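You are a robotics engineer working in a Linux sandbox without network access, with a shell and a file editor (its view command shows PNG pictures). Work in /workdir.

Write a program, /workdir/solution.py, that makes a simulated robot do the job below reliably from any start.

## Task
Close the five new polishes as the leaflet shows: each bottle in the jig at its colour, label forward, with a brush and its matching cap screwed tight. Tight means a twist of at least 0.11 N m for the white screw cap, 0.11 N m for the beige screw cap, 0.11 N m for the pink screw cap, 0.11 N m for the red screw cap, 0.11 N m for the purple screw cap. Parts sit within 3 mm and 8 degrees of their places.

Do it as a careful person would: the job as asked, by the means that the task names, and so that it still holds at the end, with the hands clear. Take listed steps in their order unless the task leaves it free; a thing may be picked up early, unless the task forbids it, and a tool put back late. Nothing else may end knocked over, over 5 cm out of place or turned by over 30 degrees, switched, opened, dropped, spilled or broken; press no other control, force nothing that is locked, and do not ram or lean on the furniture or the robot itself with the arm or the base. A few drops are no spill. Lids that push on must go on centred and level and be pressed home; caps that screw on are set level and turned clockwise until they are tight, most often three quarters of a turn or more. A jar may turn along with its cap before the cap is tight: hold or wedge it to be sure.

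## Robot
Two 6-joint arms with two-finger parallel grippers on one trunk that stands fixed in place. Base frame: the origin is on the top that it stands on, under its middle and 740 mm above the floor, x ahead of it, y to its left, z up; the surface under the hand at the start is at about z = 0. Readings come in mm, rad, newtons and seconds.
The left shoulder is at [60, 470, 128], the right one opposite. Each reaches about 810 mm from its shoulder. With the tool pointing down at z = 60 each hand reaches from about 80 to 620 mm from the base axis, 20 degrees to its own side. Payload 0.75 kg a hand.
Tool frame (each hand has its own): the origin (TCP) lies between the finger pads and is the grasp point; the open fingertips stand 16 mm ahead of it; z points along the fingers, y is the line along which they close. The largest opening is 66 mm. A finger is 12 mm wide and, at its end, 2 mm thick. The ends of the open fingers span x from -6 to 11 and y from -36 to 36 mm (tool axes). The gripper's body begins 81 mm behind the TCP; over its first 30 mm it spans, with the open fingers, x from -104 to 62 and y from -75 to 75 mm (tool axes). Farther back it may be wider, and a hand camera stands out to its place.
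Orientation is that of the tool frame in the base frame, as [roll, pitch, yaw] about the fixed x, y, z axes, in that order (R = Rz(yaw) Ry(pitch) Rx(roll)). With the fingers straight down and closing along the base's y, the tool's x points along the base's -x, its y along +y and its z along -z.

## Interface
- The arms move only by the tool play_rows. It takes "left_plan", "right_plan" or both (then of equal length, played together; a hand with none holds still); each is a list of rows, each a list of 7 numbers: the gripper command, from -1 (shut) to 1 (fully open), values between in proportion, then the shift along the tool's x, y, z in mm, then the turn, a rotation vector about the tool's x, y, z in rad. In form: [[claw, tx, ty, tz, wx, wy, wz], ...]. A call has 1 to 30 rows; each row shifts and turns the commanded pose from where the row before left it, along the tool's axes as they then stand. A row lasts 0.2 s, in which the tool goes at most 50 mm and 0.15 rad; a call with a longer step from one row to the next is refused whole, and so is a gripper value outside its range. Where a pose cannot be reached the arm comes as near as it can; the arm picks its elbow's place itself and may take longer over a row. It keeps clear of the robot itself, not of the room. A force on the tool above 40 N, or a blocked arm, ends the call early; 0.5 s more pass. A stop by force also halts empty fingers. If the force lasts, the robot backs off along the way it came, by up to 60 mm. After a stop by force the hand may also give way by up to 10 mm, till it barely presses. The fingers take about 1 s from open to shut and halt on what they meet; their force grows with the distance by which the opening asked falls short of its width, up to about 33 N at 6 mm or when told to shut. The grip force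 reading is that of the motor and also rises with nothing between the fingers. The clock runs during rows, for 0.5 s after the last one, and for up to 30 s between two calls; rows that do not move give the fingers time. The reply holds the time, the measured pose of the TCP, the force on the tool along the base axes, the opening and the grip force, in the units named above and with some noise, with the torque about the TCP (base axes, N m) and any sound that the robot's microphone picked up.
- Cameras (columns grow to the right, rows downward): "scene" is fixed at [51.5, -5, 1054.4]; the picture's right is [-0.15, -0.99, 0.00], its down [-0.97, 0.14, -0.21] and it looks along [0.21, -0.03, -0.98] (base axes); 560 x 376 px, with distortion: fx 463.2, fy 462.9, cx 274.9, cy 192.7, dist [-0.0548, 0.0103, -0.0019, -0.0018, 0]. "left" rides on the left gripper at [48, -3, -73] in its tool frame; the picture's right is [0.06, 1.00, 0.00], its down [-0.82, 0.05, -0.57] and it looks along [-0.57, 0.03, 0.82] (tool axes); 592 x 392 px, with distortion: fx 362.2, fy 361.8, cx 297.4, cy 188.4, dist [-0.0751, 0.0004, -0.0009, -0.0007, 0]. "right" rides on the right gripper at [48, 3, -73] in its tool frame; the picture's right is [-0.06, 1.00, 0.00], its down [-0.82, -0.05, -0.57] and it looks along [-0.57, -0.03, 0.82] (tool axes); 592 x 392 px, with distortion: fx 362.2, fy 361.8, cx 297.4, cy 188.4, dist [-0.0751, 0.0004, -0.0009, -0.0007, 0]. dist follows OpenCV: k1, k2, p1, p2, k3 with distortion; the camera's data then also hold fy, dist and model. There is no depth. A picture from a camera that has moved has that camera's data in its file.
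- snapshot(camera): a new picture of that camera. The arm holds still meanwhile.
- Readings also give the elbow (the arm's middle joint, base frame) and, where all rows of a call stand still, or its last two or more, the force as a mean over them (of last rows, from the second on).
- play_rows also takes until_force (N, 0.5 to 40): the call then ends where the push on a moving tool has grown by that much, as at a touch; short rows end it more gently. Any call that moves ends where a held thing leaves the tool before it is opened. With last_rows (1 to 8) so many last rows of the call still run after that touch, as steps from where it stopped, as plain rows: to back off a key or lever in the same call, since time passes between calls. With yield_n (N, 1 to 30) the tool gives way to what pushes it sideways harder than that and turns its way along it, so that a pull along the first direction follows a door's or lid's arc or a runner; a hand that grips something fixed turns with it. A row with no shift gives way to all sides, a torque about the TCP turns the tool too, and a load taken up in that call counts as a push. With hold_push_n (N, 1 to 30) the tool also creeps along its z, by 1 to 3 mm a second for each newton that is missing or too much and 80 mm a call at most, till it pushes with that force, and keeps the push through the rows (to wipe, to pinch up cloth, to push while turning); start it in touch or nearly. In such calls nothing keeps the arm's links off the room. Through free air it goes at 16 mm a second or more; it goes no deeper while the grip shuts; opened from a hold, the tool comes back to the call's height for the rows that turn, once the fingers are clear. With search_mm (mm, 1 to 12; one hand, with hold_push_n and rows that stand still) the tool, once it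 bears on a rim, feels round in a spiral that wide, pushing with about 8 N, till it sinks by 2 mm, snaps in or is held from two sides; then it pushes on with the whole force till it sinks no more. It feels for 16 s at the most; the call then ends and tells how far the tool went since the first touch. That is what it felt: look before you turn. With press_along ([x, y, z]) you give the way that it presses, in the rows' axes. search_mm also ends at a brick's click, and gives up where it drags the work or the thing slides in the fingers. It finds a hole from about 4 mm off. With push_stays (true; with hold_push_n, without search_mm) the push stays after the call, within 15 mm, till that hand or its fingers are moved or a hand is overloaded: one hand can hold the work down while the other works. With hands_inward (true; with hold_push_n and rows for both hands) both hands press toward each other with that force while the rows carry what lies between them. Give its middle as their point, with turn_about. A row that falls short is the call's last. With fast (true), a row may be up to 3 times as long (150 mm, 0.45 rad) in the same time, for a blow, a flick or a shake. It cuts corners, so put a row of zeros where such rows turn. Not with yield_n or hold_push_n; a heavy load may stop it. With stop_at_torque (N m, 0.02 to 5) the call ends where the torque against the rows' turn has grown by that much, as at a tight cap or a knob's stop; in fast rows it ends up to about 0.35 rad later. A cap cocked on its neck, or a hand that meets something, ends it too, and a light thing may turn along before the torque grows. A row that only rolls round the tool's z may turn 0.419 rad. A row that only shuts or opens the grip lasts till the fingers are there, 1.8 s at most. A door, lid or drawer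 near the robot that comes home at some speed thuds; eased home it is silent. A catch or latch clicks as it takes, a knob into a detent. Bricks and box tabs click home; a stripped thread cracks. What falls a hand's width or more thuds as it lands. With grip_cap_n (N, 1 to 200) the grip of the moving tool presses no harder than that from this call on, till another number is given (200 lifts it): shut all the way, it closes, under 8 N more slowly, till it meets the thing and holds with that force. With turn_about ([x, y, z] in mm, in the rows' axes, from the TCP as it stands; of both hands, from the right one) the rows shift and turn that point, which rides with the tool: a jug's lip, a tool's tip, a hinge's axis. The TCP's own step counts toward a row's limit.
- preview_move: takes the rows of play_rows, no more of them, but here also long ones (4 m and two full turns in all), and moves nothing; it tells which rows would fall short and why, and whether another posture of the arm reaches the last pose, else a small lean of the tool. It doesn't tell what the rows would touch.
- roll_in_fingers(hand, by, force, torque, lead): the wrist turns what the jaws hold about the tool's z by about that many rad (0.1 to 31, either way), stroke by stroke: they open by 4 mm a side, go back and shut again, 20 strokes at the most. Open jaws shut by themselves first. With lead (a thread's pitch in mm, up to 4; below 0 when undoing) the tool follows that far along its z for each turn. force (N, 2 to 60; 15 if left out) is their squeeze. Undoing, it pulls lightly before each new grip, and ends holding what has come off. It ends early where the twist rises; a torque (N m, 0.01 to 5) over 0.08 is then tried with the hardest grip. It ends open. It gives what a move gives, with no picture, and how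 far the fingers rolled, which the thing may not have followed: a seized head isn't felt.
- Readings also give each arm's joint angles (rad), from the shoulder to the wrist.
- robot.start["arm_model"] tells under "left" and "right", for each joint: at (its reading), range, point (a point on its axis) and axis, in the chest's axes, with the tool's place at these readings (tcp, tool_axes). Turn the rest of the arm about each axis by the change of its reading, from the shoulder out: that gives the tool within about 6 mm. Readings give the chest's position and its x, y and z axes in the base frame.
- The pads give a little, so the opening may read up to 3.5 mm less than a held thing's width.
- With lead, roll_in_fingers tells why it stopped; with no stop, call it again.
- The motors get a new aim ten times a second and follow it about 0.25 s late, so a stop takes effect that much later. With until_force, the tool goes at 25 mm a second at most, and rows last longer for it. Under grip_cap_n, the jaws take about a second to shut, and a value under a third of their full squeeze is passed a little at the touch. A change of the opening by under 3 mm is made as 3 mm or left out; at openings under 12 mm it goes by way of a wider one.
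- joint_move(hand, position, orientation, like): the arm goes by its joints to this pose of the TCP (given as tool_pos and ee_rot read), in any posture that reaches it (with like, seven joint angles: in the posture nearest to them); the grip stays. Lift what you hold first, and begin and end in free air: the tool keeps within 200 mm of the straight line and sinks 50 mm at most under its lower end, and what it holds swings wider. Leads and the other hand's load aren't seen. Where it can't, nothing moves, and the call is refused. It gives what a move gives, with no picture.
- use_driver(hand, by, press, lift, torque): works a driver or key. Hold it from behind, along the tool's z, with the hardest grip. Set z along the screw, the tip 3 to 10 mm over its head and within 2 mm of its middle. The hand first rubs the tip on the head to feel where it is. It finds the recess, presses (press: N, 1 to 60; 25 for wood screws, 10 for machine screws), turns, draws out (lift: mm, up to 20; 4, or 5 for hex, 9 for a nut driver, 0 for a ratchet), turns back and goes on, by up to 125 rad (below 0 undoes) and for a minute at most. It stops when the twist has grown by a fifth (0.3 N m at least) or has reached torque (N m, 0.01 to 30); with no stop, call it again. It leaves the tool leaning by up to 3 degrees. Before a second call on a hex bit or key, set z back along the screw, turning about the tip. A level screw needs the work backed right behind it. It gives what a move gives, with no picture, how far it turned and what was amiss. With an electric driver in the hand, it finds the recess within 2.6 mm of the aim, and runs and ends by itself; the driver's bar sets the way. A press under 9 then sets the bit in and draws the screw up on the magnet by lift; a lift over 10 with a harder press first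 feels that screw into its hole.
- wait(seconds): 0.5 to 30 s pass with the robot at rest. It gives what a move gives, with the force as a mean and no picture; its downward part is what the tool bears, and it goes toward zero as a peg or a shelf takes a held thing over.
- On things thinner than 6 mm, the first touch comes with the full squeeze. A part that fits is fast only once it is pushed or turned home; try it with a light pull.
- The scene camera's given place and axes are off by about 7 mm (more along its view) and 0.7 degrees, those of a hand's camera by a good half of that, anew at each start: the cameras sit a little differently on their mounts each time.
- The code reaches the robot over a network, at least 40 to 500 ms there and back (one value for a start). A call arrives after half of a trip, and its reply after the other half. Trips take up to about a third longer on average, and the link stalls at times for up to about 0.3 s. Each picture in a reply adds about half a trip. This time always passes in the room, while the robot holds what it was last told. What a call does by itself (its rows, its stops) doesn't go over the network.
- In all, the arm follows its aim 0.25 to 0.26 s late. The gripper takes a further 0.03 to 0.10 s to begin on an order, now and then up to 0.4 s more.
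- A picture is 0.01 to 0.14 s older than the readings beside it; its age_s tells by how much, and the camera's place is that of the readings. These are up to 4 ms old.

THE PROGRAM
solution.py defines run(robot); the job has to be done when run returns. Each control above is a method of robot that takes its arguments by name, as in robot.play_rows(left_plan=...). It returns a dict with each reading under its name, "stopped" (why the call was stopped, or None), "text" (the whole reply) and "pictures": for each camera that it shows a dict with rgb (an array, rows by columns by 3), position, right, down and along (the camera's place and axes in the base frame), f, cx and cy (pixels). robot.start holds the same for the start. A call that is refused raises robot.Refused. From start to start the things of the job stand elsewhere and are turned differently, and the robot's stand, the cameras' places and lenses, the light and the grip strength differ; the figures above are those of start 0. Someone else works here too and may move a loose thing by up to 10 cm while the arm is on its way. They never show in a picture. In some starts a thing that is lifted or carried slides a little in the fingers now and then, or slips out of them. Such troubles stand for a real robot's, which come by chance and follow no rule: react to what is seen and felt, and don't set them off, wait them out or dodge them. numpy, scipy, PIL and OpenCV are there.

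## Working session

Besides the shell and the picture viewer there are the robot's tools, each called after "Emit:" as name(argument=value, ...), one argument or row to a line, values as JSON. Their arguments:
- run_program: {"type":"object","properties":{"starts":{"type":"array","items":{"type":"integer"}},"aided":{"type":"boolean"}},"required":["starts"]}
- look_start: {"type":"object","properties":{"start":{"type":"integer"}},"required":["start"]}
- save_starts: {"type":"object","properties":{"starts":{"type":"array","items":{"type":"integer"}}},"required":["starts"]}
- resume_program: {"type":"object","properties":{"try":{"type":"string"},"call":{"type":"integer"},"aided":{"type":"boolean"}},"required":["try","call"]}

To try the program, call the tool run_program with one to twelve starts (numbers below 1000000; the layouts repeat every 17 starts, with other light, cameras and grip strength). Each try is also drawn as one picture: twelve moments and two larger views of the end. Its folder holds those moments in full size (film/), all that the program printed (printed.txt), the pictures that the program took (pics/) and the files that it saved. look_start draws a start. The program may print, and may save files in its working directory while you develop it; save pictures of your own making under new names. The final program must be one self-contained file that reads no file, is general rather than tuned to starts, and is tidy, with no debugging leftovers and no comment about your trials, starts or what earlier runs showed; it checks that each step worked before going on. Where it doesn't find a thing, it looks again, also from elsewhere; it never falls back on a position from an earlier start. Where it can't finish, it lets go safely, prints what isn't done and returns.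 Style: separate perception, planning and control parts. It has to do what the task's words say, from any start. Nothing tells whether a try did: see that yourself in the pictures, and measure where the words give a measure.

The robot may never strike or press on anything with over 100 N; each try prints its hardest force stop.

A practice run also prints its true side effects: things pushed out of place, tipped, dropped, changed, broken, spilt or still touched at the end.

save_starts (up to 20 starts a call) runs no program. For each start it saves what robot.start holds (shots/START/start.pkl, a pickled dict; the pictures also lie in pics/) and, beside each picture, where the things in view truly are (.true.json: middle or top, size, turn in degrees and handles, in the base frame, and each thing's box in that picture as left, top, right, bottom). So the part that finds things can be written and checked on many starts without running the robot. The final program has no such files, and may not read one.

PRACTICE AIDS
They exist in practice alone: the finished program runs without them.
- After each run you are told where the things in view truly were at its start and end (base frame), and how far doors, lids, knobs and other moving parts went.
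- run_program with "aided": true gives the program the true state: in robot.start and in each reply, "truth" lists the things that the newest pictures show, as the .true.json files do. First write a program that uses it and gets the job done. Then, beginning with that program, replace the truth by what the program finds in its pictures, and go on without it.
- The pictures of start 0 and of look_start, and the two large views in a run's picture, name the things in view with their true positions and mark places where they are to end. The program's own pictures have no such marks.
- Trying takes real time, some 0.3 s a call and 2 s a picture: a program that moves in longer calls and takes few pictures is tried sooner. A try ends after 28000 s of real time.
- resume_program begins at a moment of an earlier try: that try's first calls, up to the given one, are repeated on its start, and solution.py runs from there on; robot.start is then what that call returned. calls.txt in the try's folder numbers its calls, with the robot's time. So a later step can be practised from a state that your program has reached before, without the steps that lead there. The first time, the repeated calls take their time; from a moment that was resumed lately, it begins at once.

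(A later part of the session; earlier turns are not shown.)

```bash
cd /workdir/dev/src; cat i_hands.py g_arm.py
```

```text
# ======================================================================================================================
# Control: taking, setting and screwing
# ======================================================================================================================

def receiver(kind, pocket):
    """The outline, in the jig's frame, of what takes a part of this kind at a pocket."""
    def placed(outline, sunk, seat):
        return outline[outline[:, Z] > sunk] + np.r_[POCKETS[pocket, :2], seat, np.zeros(10)]

    if kind is BOTTLES:
        return JIG
    neck = placed(BOTTLE, 30, BOTTLES.seat)
    return neck if kind is BRUSHES else np.vstack([neck, placed(BRUSH, BRUSHES.entry, BRUSHES.seat)])


class Handling:
    """What the hands do with the parts."""

    PINCH = (PAD, 0, TIP - 5)       # the point of the tool that is steered when it is empty
    FIRM = 34.0                     # a part that catches higher over its place would pivot in the fingers if pressed
    SNUG, TIGHT = 0.1, 0.2          # N m: where a cap is turned on with care, and where it is left

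    def __init__(self, robot, watch, scene):
        self.robot, self.watch, self.scene = robot, watch, scene
        self.arm, self.style = robot.arms[0], None      # the working arm, and the way it takes things
        self.part, self.hold = None, None               # what it holds, and the pose of that in the tool frame
        self.doubtful = False                           # whether setting that has already failed

    def has_grip(self):
        return -3.8 < self.arm.opening - self.style.width < 1.5

    def begin(self, arm, tool, style):
        """Bring an arm over a tool pose with its fingers ready, the other one being out of the way."""
        self.robot.make_way(arm)
        self.arm, self.style = arm, style
        arm.jaws(style.opening)
        self.robot.go(arm, raised(arm.model, tool, STANDOFF))

    def carry(self, move):
        """Take a part and set it at its goal; if that keeps failing, put it down on the table."""
        depth = self.grasp(move)
        for self.doubtful in (False, True, True):
            try:
                if not self.doubtful:
                    self.arm.rise(max(depth + 14, 30))
                    self.hold = self.check_hold(self.arm.snap())
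                return self.set(move.goal, move.pocket)
            except Setback as setback:
                print("setback:", setback)
                say('SETBACK in carry',setback)
                self.get_clear()
                if self.part is None:
                    raise Setback(f"the {move.part} did not get to its place") from None
        self.put_down()
        raise Setback(f"the {move.part} had to be put down")

    def grasp(self, move):
        """Close the fingers on a part, following it by sight on the way down; return how deep it sits in a hole."""
        part, kind, arm = move.part, move.part.kind, self.robot.arm_of(move.model)
        arm.model.mishaps.append(part.pose @ move.grip)
        self.begin(arm, part.pose @ move.grip, move.style)
        for height in (STANDOFF, 24):
            if height < STANDOFF:
                arm.descend(part.pose @ move.grip, self.PINCH, height, step=12)
            before = part.pose
            if not self.watch.observe(arm.snap(), part) or np.abs(gap(part.pose, before) / [12, 12, 12, 0.4, 0.4, 0.4]).max() > 1:
                raise Setback(f"something was moved near the {part}")
        goal = part.pose @ move.grip
        with contextlib.suppress(Setback):      # what counts is how near the hand has got
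            arm.centre(goal, self.PINCH, 1.5)
            if arm.descend(goal, self.PINCH) < 3:
                arm.centre(goal, self.PINCH, 1.2)
        if np.abs(arm.offset(goal, self.PINCH)).max() > 3.5:
            part.looks = 0
            raise Setback(f"the hand does not get down to the {part}")
        arm.jaws(0)
        say('  gripped',part,arm.opening,gap(arm.pose,goal)*[1,1,1,57,57,57])
        if not self.has_grip():
            part.looks = 0
            raise Setback(f"the fingers missed the {part}")
        arm.model.mishaps.pop()
        at_pinch, depth = shift(z=kind.pinches[0][0]), max(part.sunk, 0)
        planned, found = inverse(move.grip) @ at_pinch, inverse(arm.pose) @ part.pose @ at_pinch
        self.part, self.hold = part, nudge(planned, gap(found, planned) * [1, 0, 1, 0, 1, 0]) @ inverse(at_pinch)
        self.watch.lose(part)
        return depth

    def check_grip(self):
        if not self.has_grip():
            raise Setback(f"the {self.part} slipped out of the fingers")

    def check_hold(self, view):
        """Make sure that the part is still in the fingers, and see how it sits there."""
        self.check_grip()
        hold, slid = fit_held(view, self.part, self.hold, 0.09 if self.doubtful else 0.16)
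        at=shift(z=self.part.kind.pinches[0][0]) #D
        say('  HOLD',self.part,gap(hold@at,self.hold@at)*[1,1,1,57,57,57],'SLID' if slid else '',self.hold[:3].ravel().round(4).tolist())
        if slid:
            self.hold = hold
        view.hide(silhouette(view, self.part, view.tool @ hold))
        return hold

    def aim(self, view, goal, pocket):
        """The goal as the picture shows it."""
        if pocket is None:
            return goal
        fit = fit_outline([view], receiver(self.part.kind, pocket), self.scene.jig,
                          trust([1.0, 1.0, 0.4, 0.02, 0.02, 0.02]), (5, 3, 2, 1.3))
        say('  AIM',gap(fit.pose,self.scene.jig)[:3],round(fit.quality,2),round(fit.shown,2))
        return goal if fit.quality < 0.35 else shift(*gap(fit.pose, self.scene.jig)[:2]) @ goal

    def rate_goals(self, goal):
        """The twins of a goal, and the ease of setting the held part at each."""
        goals = twins(self.part.kind, goal)
        return goals, ease(self.arm.model, shift(z=2) @ goals @ inverse(self.hold), self.style.opening, self.scene.obstacles())

    def set(self, goal, pocket):
        """Set the held part at the goal: in its place at a pocket or, with none, on the table."""
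        arm, part, kind = self.arm, self.part, self.part.kind
        entry = 0.0 if pocket is None else kind.entry
        goals, worth = self.rate_goals(goal)
        if not np.isfinite(worth.max()):
            raise Setback(f"the {part} cannot be set the way it is held")
        goal = goals[np.argmax(worth)]
        tool = goal @ inverse(self.hold)
        arm.model.mishaps.append(tool)
        self.robot.go(arm, raised(arm.model, tool, max(STANDOFF, entry + SAG)), held_spheres(kind, self.hold))
        tool, foot = self.line_up(goal, pocket, entry)
        self.insert(tool, foot, entry)
        arm.model.mishaps.pop()
        arm.jaws(self.style.opening)
        part.pose, part.pocket, part.last, part.turned, self.part = goal, pocket, None, 0.0, None
        part.oriented, part.sunk = (kind is BRUSHES, -1.0) if pocket is None else (True, kind.sunk)
        arm.rise(STANDOFF)
        if pocket is not None:
            self.watch.verify(part, arm.snap())

    def line_up(self, goal, pocket, entry):
        """By sight, bring the held part just over its goal; return the tool's pose there and the part's foot in it."""
        arm = self.arm
        arm.descend(goal @ inverse(self.hold), self.hold[:3, 3], entry + 16, step=12)
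        for height in (entry + 12, entry + 4, entry + 4):
            view = arm.snap()
            hold = self.check_hold(view)
            tool, foot = self.aim(view, goal, pocket) @ inverse(hold), hold[:3, 3]
            offset = arm.offset(tool, foot)
            say('  over',height,offset)
            if np.hypot(*offset[:2]) < 0.8 and offset[Z] < entry + 6:
                break
            arm.descend(tool, foot, height, step=9 if height > entry + 4 else 5)
            arm.centre(tool, foot, 0.7 if height < entry + 12 else 1.5)
        return tool, foot

    def insert(self, tool, foot, entry):
        """Lower the held part till it is borne at its goal, feeling for the way in where it catches."""
        arm, give = self.arm, 11 if self.part.kind is BRUSHES else 5
        left = arm.descend(tool, foot, step=5, give=give)
        for _ in range(2):
            if entry and 3.5 < left < self.FIRM:
                self.check_grip()
                arm.feel()
                say('  FELT',arm.offset(tool,foot),arm.reply['text'][-150:].replace('\n',' '))
                left = arm.descend(tool, foot, step=5, give=give)
        arm.relax()
        self.check_grip()
        if left > (3.5 if entry else 10):
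            raise Setback(f"the {self.part} does not go in")

    def put_down(self):
        """Get rid of the held part gently: on open ground if it can be, else straight below."""
        rests = list(table_rests(self.scene, self.part, 2))
        worth = np.array([self.rate_goals(rest)[1].max() for rest in rests])
        for i in np.argsort(-worth)[:min(3, np.isfinite(worth).sum())]:
            if self.part is not None:
                try:
                    return self.set(rests[i], None)
                except Setback:
                    self.get_clear()
        if self.part is not None:
            with contextlib.suppress(Setback):
                self.arm.descend(shift(z=-self.arm.pose[Z, 3]) @ self.arm.pose, self.PINCH, give=5)
            self.part.last, self.part = self.arm.pose[:3, 3], None
            self.get_clear()

    def get_clear(self):
        """After a setback, see whether the working hand still holds something, and lift it over all things."""
        arm = self.arm
        for _ in range(2):
            with contextlib.suppress(Setback):
                arm.play([], rest=2)
                if self.part is not None and not self.has_grip():
                    self.part.last, self.part = arm.pose[:3, 3], None
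                if self.part is None and arm.width < 1:
                    arm.jaws(arm.opening + LEEWAY + 2)
                if arm.pose[Z, 3] < 125:
                    arm.rise(125 - arm.pose[Z, 3])
                return

    def screw(self, cap):
        """Turn a cap that has been set on its bottle, stroke by stroke, until it is tight."""
        def worth(option):
            arm, start, span = option
            return span + 0.3 * (span > 0 and arm is self.arm and arm.model.joints(start)[2] > 0.7)

        seat, style = self.scene.seat(CAPS, cap.pocket), Style(CAPS, leeway=LEEWAY + 2)
        arm, start, span = max(((arm, *screwing_sweep(arm.model, seat, style.opening, self.scene.obstacles(cap)))
                                for arm in self.robot.nearest_first(cap.middle)), key=worth)
        if span < 0.5:
            raise Setback(f"no hand can turn the {cap}")
        self.begin(arm, start, style)
        self.watch.verify(cap, arm.snap())
        if cap.looks:
            self.begin(arm, start, style)
        snug, axis = False, (0, 0, self.PINCH[Z])
        arm.descend(start, axis, 16, step=10)
        arm.centre(start, axis, 1.0)
        for stroke in range(int(3.2 * 2 * np.pi / span) + 2):
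            arm.descend(start, axis, 1.5 + cap.pose[Z, 3] - seat[Z, 3])
            arm.centre(start, axis, 1.2 if stroke else 0.8)
            arm.jaws(0)
            if not self.has_grip():
                raise Setback(f"the fingers missed the {cap}")
            begin = arm.q[5]
            snug = snug or arm.roll(span, 0.12, THREAD_PITCH, stop_at_torque=self.SNUG) is not None
            say('  stroke',arm.hand,round(arm.q[5]-begin,2),arm.pose[:3,3]-start[:3,3],round(arm.twist,2),arm.reply[arm.hand+'_force'],arm.opening,snug)
            if snug:
                cap.tight = self.tighten(begin + span + 0.1)
                snug = arm.q[5] > begin + span
            if cap.tight and cap.turned + arm.q[5] - begin < 2 * np.pi:
                cap.tight = False
                arm.roll(begin - arm.q[5], 0.12, THREAD_PITCH)
                raise Setback(f"the {cap} binds before it is down")
            cap.turned += arm.q[5] - begin
            cap.pose = self.scene.seat(CAPS, cap.pocket, cap.turned)
            arm.jaws(style.opening)
            if cap.tight:
                break
            arm.roll(begin - arm.q[5], 0.4, rest=1)
        say('  SCREWED',cap,cap.tight,round(cap.turned/6.283,2))
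        if not cap.tight:
            raise Setback(f"the {cap} does not get tight")
        cap.pose = shift(z=-THREAD_LENGTH) @ seat
        arm.rise(STANDOFF)
        self.watch.verify(cap, arm.snap())

    def tighten(self, limit):
        """Turn on in small steps, up to this angle of the wrist; True once the twist is well over what is asked."""
        arm, twists, best = self.arm, [0.0] * 3, 0.0
        while arm.q[5] < limit and len(twists) < 21 and best < self.TIGHT:
            arm.roll(0.05, 0.05, THREAD_PITCH, rest=1)
            twists.append(arm.twist)
            best = max(best, np.mean(twists[-3:]))
        say('   creep',np.array(twists[3:]))
        return best >= self.TIGHT * (1.0 if len(twists) < 21 else 0.8)


# ======================================================================================================================
# Control: one arm
# ======================================================================================================================

class Setback(Exception):
    """A step did not go as planned; the job looks again and tries anew."""


class Arm:
    """Moves one hand to true poses, making up for the friction in its joints."""

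    STIR = np.array([0.001, 0.003, 0.002, 0.002, 0.002, 0.003])     # smaller steps do not count as a joint's motion
    LEEWAYS = np.array([0.2, 0.2, 1.2, 0.014, 0.014, 0.014])      # shifts and turns that matter equally when steering
    TOUCH = 7.0                                                     # N; friction alone reads as less than this

    def __init__(self, robot, hand):
        self.robot, self.hand, self.reply = robot, hand, robot.start
        self.model = ArmModel(hand, inverse(self.read_pose()) @ camera_pose(robot.start["pictures"][hand]))
        self.aim = self.q               # where the joints are told to be
        self.trend = np.zeros(6)        # the way each joint went last
        self.driven = np.zeros(6, bool)
        self.width = self.opening

    def read_pose(self):
        axes = Rotation.from_euler("xyz", self.reply[self.hand + "_ee_rot"]).as_matrix()
        return make_pose(axes, self.reply[self.hand + "_tool_pos"])

    @property
    def q(self):
        return backward(self.hand, self.read_pose())

    @property
    def pose(self):
        return self.model.tool(self.q)

    @property
    def opening(self):
        return self.reply[self.hand + "_opening"]

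    @property
    def push(self):
        """The force in N with which the hand presses down."""
        return self.reply.get(self.hand + "_mean force", self.reply[self.hand + "_force"])[Z]

    @property
    def twist(self):
        """The torque in N m that the wrist exerts about the tool's axis."""
        return -float(np.dot(self.reply[self.hand + "_moment"], self.read_pose()[:3, Z]))

    def play(self, steps, rest=0, **options):
        """Play rows (shift and turn in the tool's axes) and some still ones; return why they stopped, if they did."""
        claw = float(np.clip(self.width / 33 - 1, -1, 1))
        rows = [[claw, *map(float, step)] for step in list(steps) + [np.zeros(6)] * rest]
        for first in range(0, len(rows), 30):
            try:
                self.reply = self.robot.play_rows(**{self.hand + "_plan": rows[first:first + 30]}, **options)
            except self.robot.Refused as refusal:
                self.aim = self.q
                raise Setback(f"a move was refused: {refusal}") from None
            if self.reply["stopped"] or "out of reach" in self.reply["text"]:
                self.aim = self.q
                return self.reply["stopped"] or "out of reach"
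        return None

    def command(self, aims, rest):
        """Send the joints' aims through these values, the first of which is the present one."""
        poses = forward(self.hand, np.array(aims))[1]
        steps = gap(inverse(poses[:-1]) @ poses[1:], np.eye(4))
        parts = np.ceil(np.maximum(np.linalg.norm(steps[:, :3], axis=1) / 49, np.linalg.norm(steps[:, 3:], axis=1) / 0.148))
        if parts.max() > 1:
            finer = [np.linspace(a, b, int(max(n, 1)) + 1)[1:] for a, b, n in zip(aims, aims[1:], parts)]
            return self.command([aims[0], *np.vstack(finer)], rest)
        self.aim = aims[-1]
        stopped = self.play(steps, rest)
        if stopped:
            raise Setback(f"the {self.hand} arm was stopped: {stopped}")

    def drive(self, targets, rest):
        """Go through joint angles, each joint's aim leading it by as much as its friction takes."""
        if np.isnan(targets).any():
            raise Setback("a pose is out of reach")
        before, aims = self.q, [self.aim]
        lead, self.driven = self.aim - before, np.zeros(6, bool)
        for q in targets:
            moves = np.abs(q - before) > self.STIR
            self.trend, before = np.where(moves, np.sign(q - before), self.trend), np.where(moves, q, before)
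            self.driven |= moves
            lead = np.where(self.driven, self.trend * slack(q), lead)
            aims.append(q + lead)
        self.command(aims, rest)

    def learn(self):
        """After a move through free air, take what friction does not explain for an offset of the joints."""
        q = self.q
        lead = self.aim - q
        self.aim = q + np.clip(lead + 0.7 * self.driven * (self.trend * slack(q) - lead), -slack(q), slack(q))

    def follow(self, path, rest=2):
        """Go through true tool poses in free air."""
        self.drive(self.model.joints(np.asarray(path)), rest)
        self.learn()

    def steer(self, goal, point):
        """Step toward a goal so that a point of the tool gets to its place.

        Shoulder and elbow are hard to reverse by a known amount, so a slight tilt of the wrist is preferred to that.
        """
        q, exact = self.q, self.model.joints(goal)
        if not np.isnan(exact).any():
            effect = gap(self.model.tool(exact + 1e-4 * np.eye(6)) @ shift(*point), goal @ shift(*point)) / 1e-4
            effect, heavy = effect.T / self.LEEWAYS[:, None], self.trend * [0, 1, 1, 0, 0, 0]
            onward = lsq_linear(effect, effect @ (exact - q), (np.where(heavy > 0, 0, -1), np.where(heavy < 0, 0, 1)), "bvls")
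            if onward.cost < 1.0:
                exact = q + onward.x
        self.drive([exact], rest=2)

    def offset(self, goal, point):
        """Where a point of the tool is, from its place in the goal."""
        return (apply(self.pose, point) - apply(goal, point))[0]

    def centre(self, goal, point, within):
        """Without changing its height, bring a point of the tool over its place in the goal."""
        level = raised(self.model, goal, self.offset(goal, point)[Z])
        trail=[] #D
        for tries in range(5):
            offset = self.offset(level, point)
            trail.append(f"{np.hypot(*offset[:2]):.1f}/{offset[Z]:.1f}") #D
            if np.hypot(*offset[:2]) < within * (1 + tries / 5):
                break
            self.steer(level, point)
            self.learn()
        if len(trail)>1: say('   centre',*trail) #D

    def descend(self, goal, point, until=0.0, step=6.0, give=9.0):
        """Lower a point of the tool straight toward its place till it is this high over it; return its height.

        It ends early where the hand is borne: where it presses, or lags behind its aim by more than give.
        """
        level = height = self.offset(goal, point)[Z]
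        trail=[] #D
        while height > until + 0.9 and height - level < (2.5 if self.push > self.TOUCH else give):
            asked = max((height - until) / np.ceil((height - until) / step), 2)
            level -= asked
            self.steer(raised(self.model, goal, level), point)
            before, height = height, self.offset(goal, point)[Z]
            trail.append(f"{np.hypot(*self.offset(goal,point)[:2]):.1f}/{height:.1f}({height-level:+.1f},{self.push:.0f}N)") #D
            if before - height > asked / 2 and self.push < self.TOUCH:
                self.learn()
                level = height
        say('   descend',until,*trail,np.degrees(gap(goal,self.pose)[3:]).round(1))
        return height

    def feel(self):
        """Press down lightly and feel round in a small spiral till what is held sinks in."""
        self.play([], rest=2, hold_push_n=3, search_mm=3, press_along=(-UP @ self.read_pose()[:3, :3]).tolist())
        self.aim = self.q

    def relax(self):
        """Stop pressing on whatever the hand touches."""
        self.command([self.aim, self.q], rest=2)

    def rise(self, height):
        """Go up, as far as the arm reaches."""
        path = line(self.pose, raised(self.model, self.pose, height), 10)
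        reached = np.cumprod(joint_room(self.model.joints(path)) > -0.01).astype(bool)
        if reached.any():
            self.follow(path[reached])

    def jaws(self, width):
        if abs(width - self.width) > 0.5:
            self.width = width
            self.play([], rest=4)

    def snap(self):
        return View(self.robot.snapshot(camera=self.hand)["pictures"][self.hand], self.model, self.opening)

    def roll(self, angle, step, lead=0.0, rest=0, **options):
        """Turn about the tool's axis alone, advancing by the lead for each turn."""
        count = max(1, int(np.ceil(abs(angle) / step)))
        row = np.array([0, 0, lead / (2 * np.pi), 0, 0, 1]) * angle / count
        self.aim = backward(self.hand, forward(self.hand, self.aim)[1] @ shift(z=row[Z] * count) @ turn(Z, angle))
        return self.play([row] * count, rest, **options)
```

```bash
cd /workdir/dev/src; cat h_watch.py
```

```text
# ======================================================================================================================
# Control: moving about and looking
# ======================================================================================================================

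OVER_ALL = box(shift(), (1200, 1400, 124))      # the space that loose parts may fill


class Robot:
    """Both arms, of which one works while the other waits at its side."""

    def __init__(self, robot, scene):
        self.scene = scene
        self.arms = [Arm(robot, hand) for hand in HANDS]
        self.waiting = set()

    def arm_of(self, model):
        return next(arm for arm in self.arms if arm.model is model)

    def nearest_first(self, point):
        return sorted(self.arms, key=lambda arm: np.linalg.norm(point[:2] - SHOULDER[arm.hand][:2]))

    def go(self, arm, goal, load=np.zeros((0, 4))):
        """Move a hand through free air, with the spheres of what it holds."""
        body = np.vstack([hand_spheres(max(arm.opening, arm.width)), load])
        path = route(arm.model, arm.pose, goal, body, self.scene.obstacles())
        if path is None:
            say('   no route',arm.hand,arm.pose[:3,3],goal[:3,3])
            raise Setback(f"the {arm.hand} arm finds no free way")
        self.waiting.discard(arm)
        arm.follow(path, rest=3)

    def go_to_any(self, arm, tools):
        """Move a hand to the first of these poses that it gets to; False if there is none."""
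        for tool in tools:
            with contextlib.suppress(Setback):
                self.go(arm, tool)
                return True
            with contextlib.suppress(Setback):
                arm.rise(30)
        return False

    def park(self, arm):
        if arm not in self.waiting:
            places = shift([250, 250, 300, 200], 0.93 * SHOULDER[arm.hand][Y], [220, 260, 240, 200]) @ attitude(0, 0)
            if not self.go_to_any(arm, places):
                raise Setback(f"the {arm.hand} arm does not get to its side")
            self.waiting.add(arm)

    def make_way(self, arm):
        for other in self.arms:
            if other is not arm:
                self.park(other)

    def usable(self, arm, tools):
        """Which of these poses an open hand may take to look from."""
        obstacles = self.scene.obstacles() + [OVER_ALL]
        return ((joint_room(arm.model.joints(tools)) > 0.12)
                & (clearance(arm.model, tools, hand_spheres(66), obstacles) > 12))

    def look_from(self, arm, tools):
        """A picture from the first of these poses that the arm can get to, or None."""
        tools = tools[self.usable(arm, tools)][:3]
        if len(tools):
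            self.make_way(arm)
            if self.go_to_any(arm, tools):
                arm.jaws(66)
                return arm.snap()
        return None

    def overview(self, point, arm=None, far=300):
        """A picture of the table around a point, or None."""
        for arm in [arm] if arm else self.nearest_first(point):
            outward = bearing(point - SHOULDER[arm.hand])
            view = self.look_from(arm, viewpoints(arm.model, point, outward + np.array([0, 0.6, -0.6, 1.5, -1.5]),
                                                  np.radians([-20, -10, 0, -30, 15]), [far, far - 50]))
            if view:
                return view
        return None


class Watch:
    """Keeps the scene true to the table by looking with the hand cameras."""

    SURVEY = ((330, 390), (330, 240), (330, 80), (220, 0), (110, 80), (110, 240), (220, 160), (200, 390))
    WIDER = ((420, 0), (420, 160), (450, 320), (400, 480), (20, 160), (20, 300), (240, 500))
    # Views of the jig: how far along it, the heading against the way from the shoulder, the lean (degrees), the range.
    CALIBRATION = ((-70, -70, -15, 200), (70, -70, 15, 240), (0, -35, 35, 220), (0, 0, -25, 300), (-70, 0, 0, 190),
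                   (70, 10, -10, 190), (0, 35, 25, 260), (70, 70, -15, 200), (-70, 70, 15, 220), (0, 130, 0, 220))

    def __init__(self, robot, scene):
        self.robot, self.scene = robot, scene
        self.sightings = []

    def sweep(self, places):
        """Pictures of these places, mirrored for the right arm."""
        views = [self.robot.overview(np.array([x, np.sign(SHOULDER[arm.hand][Y]) * y, 0.0]), arm)
                 for arm in self.robot.arms for x, y in places]
        return [view for view in views if view]

    def sight_jig(self, view):
        """Improve the calibration by a view, if the jig shows in it."""
        view.update()
        fit = find_jig(view, self.scene.jig)
        if fit:
            self.sightings.append((view, inverse(view.pose) @ fit.pose, fit.information))
            self.scene.jig, misfits = calibrate(self.sightings, fit.pose if self.scene.jig is None else self.scene.jig)
            say('  jig',view.model.hand,round(fit.quality,2),misfits[-1].round(1))

    def calibrate(self):
        for arm in self.robot.arms:
            side = np.sign(SHOULDER[arm.hand][Y])
            for along, heading, lean, far in self.CALIBRATION:
                target = apply(self.scene.jig, [along, 0, JIG_SIZE[Z]])[0]
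                headings = bearing(target - SHOULDER[arm.hand]) + side * np.radians(heading) * np.array([1, 0.6])
                view = self.robot.look_from(arm, viewpoints(arm.model, target, headings,
                                                            np.radians([lean, lean / 2, 0, 15, 30]), [far, far + 40]))
                if view:
                    self.sight_jig(view)
                    yield view
        while True:
            self.scene.jig, misfits = calibrate(self.sightings, self.scene.jig)
            if misfits.max() < 5:
                break
            say('  outlier',misfits.max())
            self.sightings.pop(np.argmax(misfits))
        say('CAL',{a.hand:a.model.errors.tolist() for a in self.robot.arms})
        if any(sum(view.model is arm.model for view, _, _ in self.sightings) < 5 for arm in self.robot.arms):
            raise Setback("the jig was not seen often enough to calibrate the arms")

    def map_scene(self):
        """Survey the table, calibrate both arms on the jig, and find all things."""
        scene, views = self.scene, []
        for places in (self.SURVEY, self.WIDER):
            views += self.sweep(places)
            for view in views:
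                self.sight_jig(view)
            if scene.jig is not None:
                break
        else:
            raise Setback("the jig was not found")
        for view in views:
            view.update()
        scene.leaflet = find_leaflet(views)
        views += list(self.calibrate())
        for view in views:
            view.update()
        scene.leaflet, scene.rack = find_leaflet(views), find_rack(views)
        if scene.leaflet is None or scene.rack is None:
            views += self.sweep(self.WIDER)
            scene.leaflet, scene.rack = find_leaflet(views), find_rack(views)
        if scene.leaflet is None or scene.rack is None:
            raise Setback("the leaflet or the brush rack was not found")
        for brush, hole in zip(scene.brushes, HOLES):
            brush.pose, brush.sunk = scene.rack @ shift(*hole), BRUSHES.sunk
        for pair in zip(scene.bottles, scene.caps):
            self.recognise(views, pair)
        self.sightings.clear()
        for part in scene.parts:
            if part.pose is None:
                self.search(part)
        scene.no_room = [column(*part.middle[:2], 60, BOARD_TOP) for part in scene.bottles if part.pose is not None]
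        scene.mapped = True
        say('MAP jig',scene.jig[:2,3],np.degrees(bearing(scene.jig[:3,X])),'leaflet',scene.leaflet[:2,3],'rack',scene.rack[:2,3])

    def guesses(self, views, part):
        """Where these views may show a loose part: each guess is a part of its own, and comes with its likeness."""
        found, spots = [], colour_spots(views, part, self.scene.is_open_ground)
        for spot in spots[:8] if part.kind is BRUSHES else spots:
            guess = Part(part.kind, part.colour, views=best_views(views, spot, 4))
            if guess.views:
                guess.pose, like = fit_resting(guess.views, guess, spot, self.scene.levels(part.kind, spot))[0]
                if self.scene.has_room(guess, part):
                    found.append((guess, like))
        return found

    def adopt(self, part, guess):
        part.pose, part.sunk, part.pocket, part.views, part.looks = guess.pose, guess.sunk, guess.pocket, guess.views, guess.looks
        part.last = None
        self.orient(part)

    def recognise(self, views, parts):
        """Find parts of one colour where these views show them beyond doubt."""
        def worth(choice):
            middles = [guess.middle for guess, _ in choice if guess]
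            apart = all(np.linalg.norm(a - b) > 18 for a, b in itertools.combinations(middles, 2))
            return apart * sum(like for _, like in choice)

        options = [[(None, 0.0)] + [(guess, like) for guess, like in self.guesses(views, part) if like > part.kind.likeness]
                   for part in parts]
        for part, (guess, like) in zip(parts, max(itertools.product(*options), key=worth)):
            if guess:
                self.adopt(part, guess)
                say('  found',part,part.middle,round(like,2))

    def confirm(self, part, guess):
        """Look at a guess from close by and from two sides; if it holds, it is what is known of the part."""
        while guess.looks < 2:
            view = self.close_view(guess)
            if view is None:
                return False
            guess.views, guess.looks = guess.views + [view], guess.looks + 1
        if guess.nested:
            guess.pose, like = refit(guess.views, guess, guess.pose, slide=2.0, rise=1.0)
        else:
            guess.pose, like = fit_loose(guess.views, guess, self.scene.levels(part.kind, guess.core))
        say('  CONFIRM',part,guess.middle,np.degrees(np.arccos(0.9999*guess.pose[Z,Z])).round(),guess.nested,round(like,2))
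        if like < part.kind.likeness - 0.04 or not self.scene.has_room(guess, part):
            return False
        self.adopt(part, guess)
        return True

    def search(self, part):
        """Look for a missing part around where it was last seen, then all over the table."""
        near, tried, doubtful = [], [], []
        everywhere = [np.array([x, side * y, 0.0]) for x, y in self.SURVEY + self.WIDER for side in (1, -1)]
        if part.last is not None:
            near = [part.last * [1, 1, 0] + [x, y, 0] for x, y in ((0, 0), (-90, 0), (0, 90), (90, 0), (0, -90))]
            everywhere.sort(key=lambda point: np.linalg.norm(point - part.last))
        part.last = None

        def holds(guesses):
            for guess, _ in best_first(guesses):
                if all(np.linalg.norm(guess.middle - middle) > 8 for middle in tried):
                    tried.append(guess.middle)
                    if self.confirm(part, guess):
                        return True
            return False

        for points in (near, everywhere):
            for view in filter(None, (self.robot.overview(point, far=260) for point in points)):
                self.observe(view)
                guesses = self.guesses([view], part)
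                for nest in self.scene.nests(part):
                    if view.shows(apply(nest.pose, nest.outline[:, POINT])).mean() > 0.8:
                        nest.views = [view]
                        guesses.append((nest, refit([view], nest, nest.pose, slide=2.0, rise=1.0)[1]))
                say('  search',part,view.eye,[(g.middle.round(),round(l,2)) for g,l in guesses if l>0.3])
                if holds([found for found in guesses if found[1] > part.kind.plausible]):
                    return
                doubtful += [found for found in guesses if 0.2 < found[1] <= part.kind.plausible]
            if holds(best_first(doubtful)[:3]):
                return
            doubtful = best_first(doubtful)[3:]

    def find_missing(self):
        """Look for the parts that have gone missing since the last time."""
        for part in 2 * self.scene.parts:
            if part.pose is None and part.last is not None:
                self.search(part)

    def lose(self, part):
        say('  LOST',part,part.middle)
        part.last, part.pose, part.pocket, part.sunk = part.middle, None, None, -1.0
        part.views, part.looks, part.oriented, part.tight = [], 0, False, False

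    def blinds(self, part):
        """What may hide a part from a camera."""
        return self.scene.furniture() + self.scene.bodies(part)

    def orient(self, part):
        """Tell from a part's views which way round it is."""
        part.oriented = part.kind is BRUSHES or part.pocket is not None
        if not part.oriented:
            evidence = face_evidence(part, part.views, self.blinds(part))
            part.pose = telling_faces(part)[np.argmax(evidence)][0]
            part.oriented = np.diff(np.sort(evidence)[-2:])[0] > 1.35
            say('  evidence',part,evidence,part.oriented)

    def follow_up(self, part, view):
        """Add a view to what is known of a loose part. False if the part is not where it was thought to be."""
        views = best_views(part.views, part.middle, 3) + [view]
        for afresh in (False,) if part.nested else (False, True) if part.looks >= 2 else (True,):
            if afresh:
                pose, _ = fit_loose(views, part, self.scene.levels(part.kind, part.core))
            else:
                pose, _ = refit(views, part, part.pose, tilt=0.2 if is_upright(part.pose) else 1.0)
            alone, like = refit([view], part, pose, slide=1.5)
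            at=shift(z=part.mid_height) #D
            say('  follow',part,part.looks,afresh,np.degrees(np.arccos(0.99999*pose[Z,Z])).round(),gap(pose@at,part.pose@at)[:3],gap(alone@at,pose@at)*[1,1,1,57,57,57],round(like,2))
            if like > part.kind.plausible and np.linalg.norm(np.diff(apply(np.array([alone, pose]), part.mid_height * UP), axis=0)) < 2.5:
                part.pose, part.views = pose, part.views + [view]
                if afresh or not part.oriented:
                    self.orient(part)
                return True
        return False

    def follow_rack(self, view):
        """Keep up with the rack, which shifts a little as brushes are drawn from it."""
        scene = self.scene
        fit = fit_outline([view], RACK, scene.rack, on_table(3, 1.5), (7, 4, 2, 1.3))
        say('  rack',gap(fit.pose,scene.rack)*[1,1,1,57,57,57],round(fit.quality,2),round(fit.shown,2))
        if fit.quality > 0.5 and fit.shown > 0.3 and np.abs(apply(fit.pose, HOLES) - apply(scene.rack, HOLES)).max() > 1.5:
            for brush in scene.brushes:
                if brush.nested and brush.pocket is None:
                    brush.pose, brush.views = fit.pose @ inverse(scene.rack) @ brush.pose, []
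            scene.rack = fit.pose

    def observe(self, view, target=None):
        """Follow the target and the loose parts around it in a new view. False if one of them has been moved."""
        in_place = True
        for part in self.scene.parts:
            if part.pose is None or part.pocket is not None or part.kind is BRUSHES and part is not target:
                continue
            top = apply(part.pose, [0, 0, 0.6 * part.kind.height])
            plain = (view.shows(apply(part.pose, part.outline[:, POINT])).mean() > 0.9 and view.scale(part.middle) > 1.1
                     and unhidden(view.eye, top + circle(9, 0, 6), self.blinds(part)))
            if part is target or plain:
                if self.follow_up(part, view):
                    part.looks += int(part is target or view.scale(part.middle) > 1.5)
                elif part is target or cover(view, part, part.pose)[1] < 0.2:
                    in_place = False
                    self.lose(part)
        return in_place

    def close_view(self, part):
        """A picture of a part from where it tells most that is not yet known, or None."""
        blinds, faces, middle = self.blinds(part), [], part.middle
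        if not part.oriented and part.kind is not BRUSHES:
            evidence = face_evidence(part, part.views, blinds)
            faces = [face for (_, face), known in zip(telling_faces(part), evidence) if known > -1.4]
        earlier = [unit(view.eye - middle) for view in part.views[len(part.views) - part.looks:]]
        for arm in self.robot.nearest_first(middle):
            tools = viewpoints(arm.model, middle, np.arange(0, 6.28, np.pi / 8), np.radians([-25, -10, 5, 20, 30]), [165, 190, 220])
            tools = tools[self.robot.usable(arm, tools)]
            eyes = (tools @ arm.model.lens)[:, :3, 3]
            worth = [sum(legibility(part, eye, face, blinds) for face in faces)
                     + min([1.0] + [np.linalg.norm(unit(eye - middle) - way) / 0.7 for way in earlier])
                     + 2.0 * unhidden(eye, middle + circle(7, 0, 4), blinds) - np.linalg.norm(eye - middle) / 150 for eye in eyes]
            effort = np.abs(arm.model.joints(tools) - arm.q).max(1)
            view = self.robot.look_from(arm, tools[np.argsort(0.06 * effort - np.array(worth))])
            if view:
                return view
        return None

    def study(self, part):
        """Look at a loose part until its pose is sure and, if that can be seen, which way round it is."""
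        for _ in range(6):
            if part.pose is None:
                self.search(part)
            self.find_missing()
            if part.pose is None:
                raise Setback(f"the {part} was not found")
            if part.pocket is not None or part.oriented and part.looks >= 2:
                return
            view = self.close_view(part)
            if view is None:
                break
            if part.kind is BRUSHES and part.nested:
                self.follow_rack(view)
            self.observe(view, part)
        if part.looks < 2:
            raise Setback(f"the {part} could not be made out")

    def verify(self, part, view):
        """Make sure that a part sits where it was put, by this view or, failing that, by others."""
        part.views, part.looks = [], 0
        while view and part.looks < 3:
            pose, like = refit([view], part, part.pose, slide=1.5, rise=1.0)
            away = np.linalg.norm(apply(pose, part.mid_height * UP)[0] - part.middle)
            say('  SEAT',part,apply(pose, part.mid_height * UP)[0] - part.middle,round(like,2))
            if like > part.kind.plausible and away < 3.5:
                return
            part.views, part.looks = part.views + [view], part.looks + 1
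            view = self.close_view(part)
        self.lose(part)
        raise Setback(f"the {part} is not where it was put")
```

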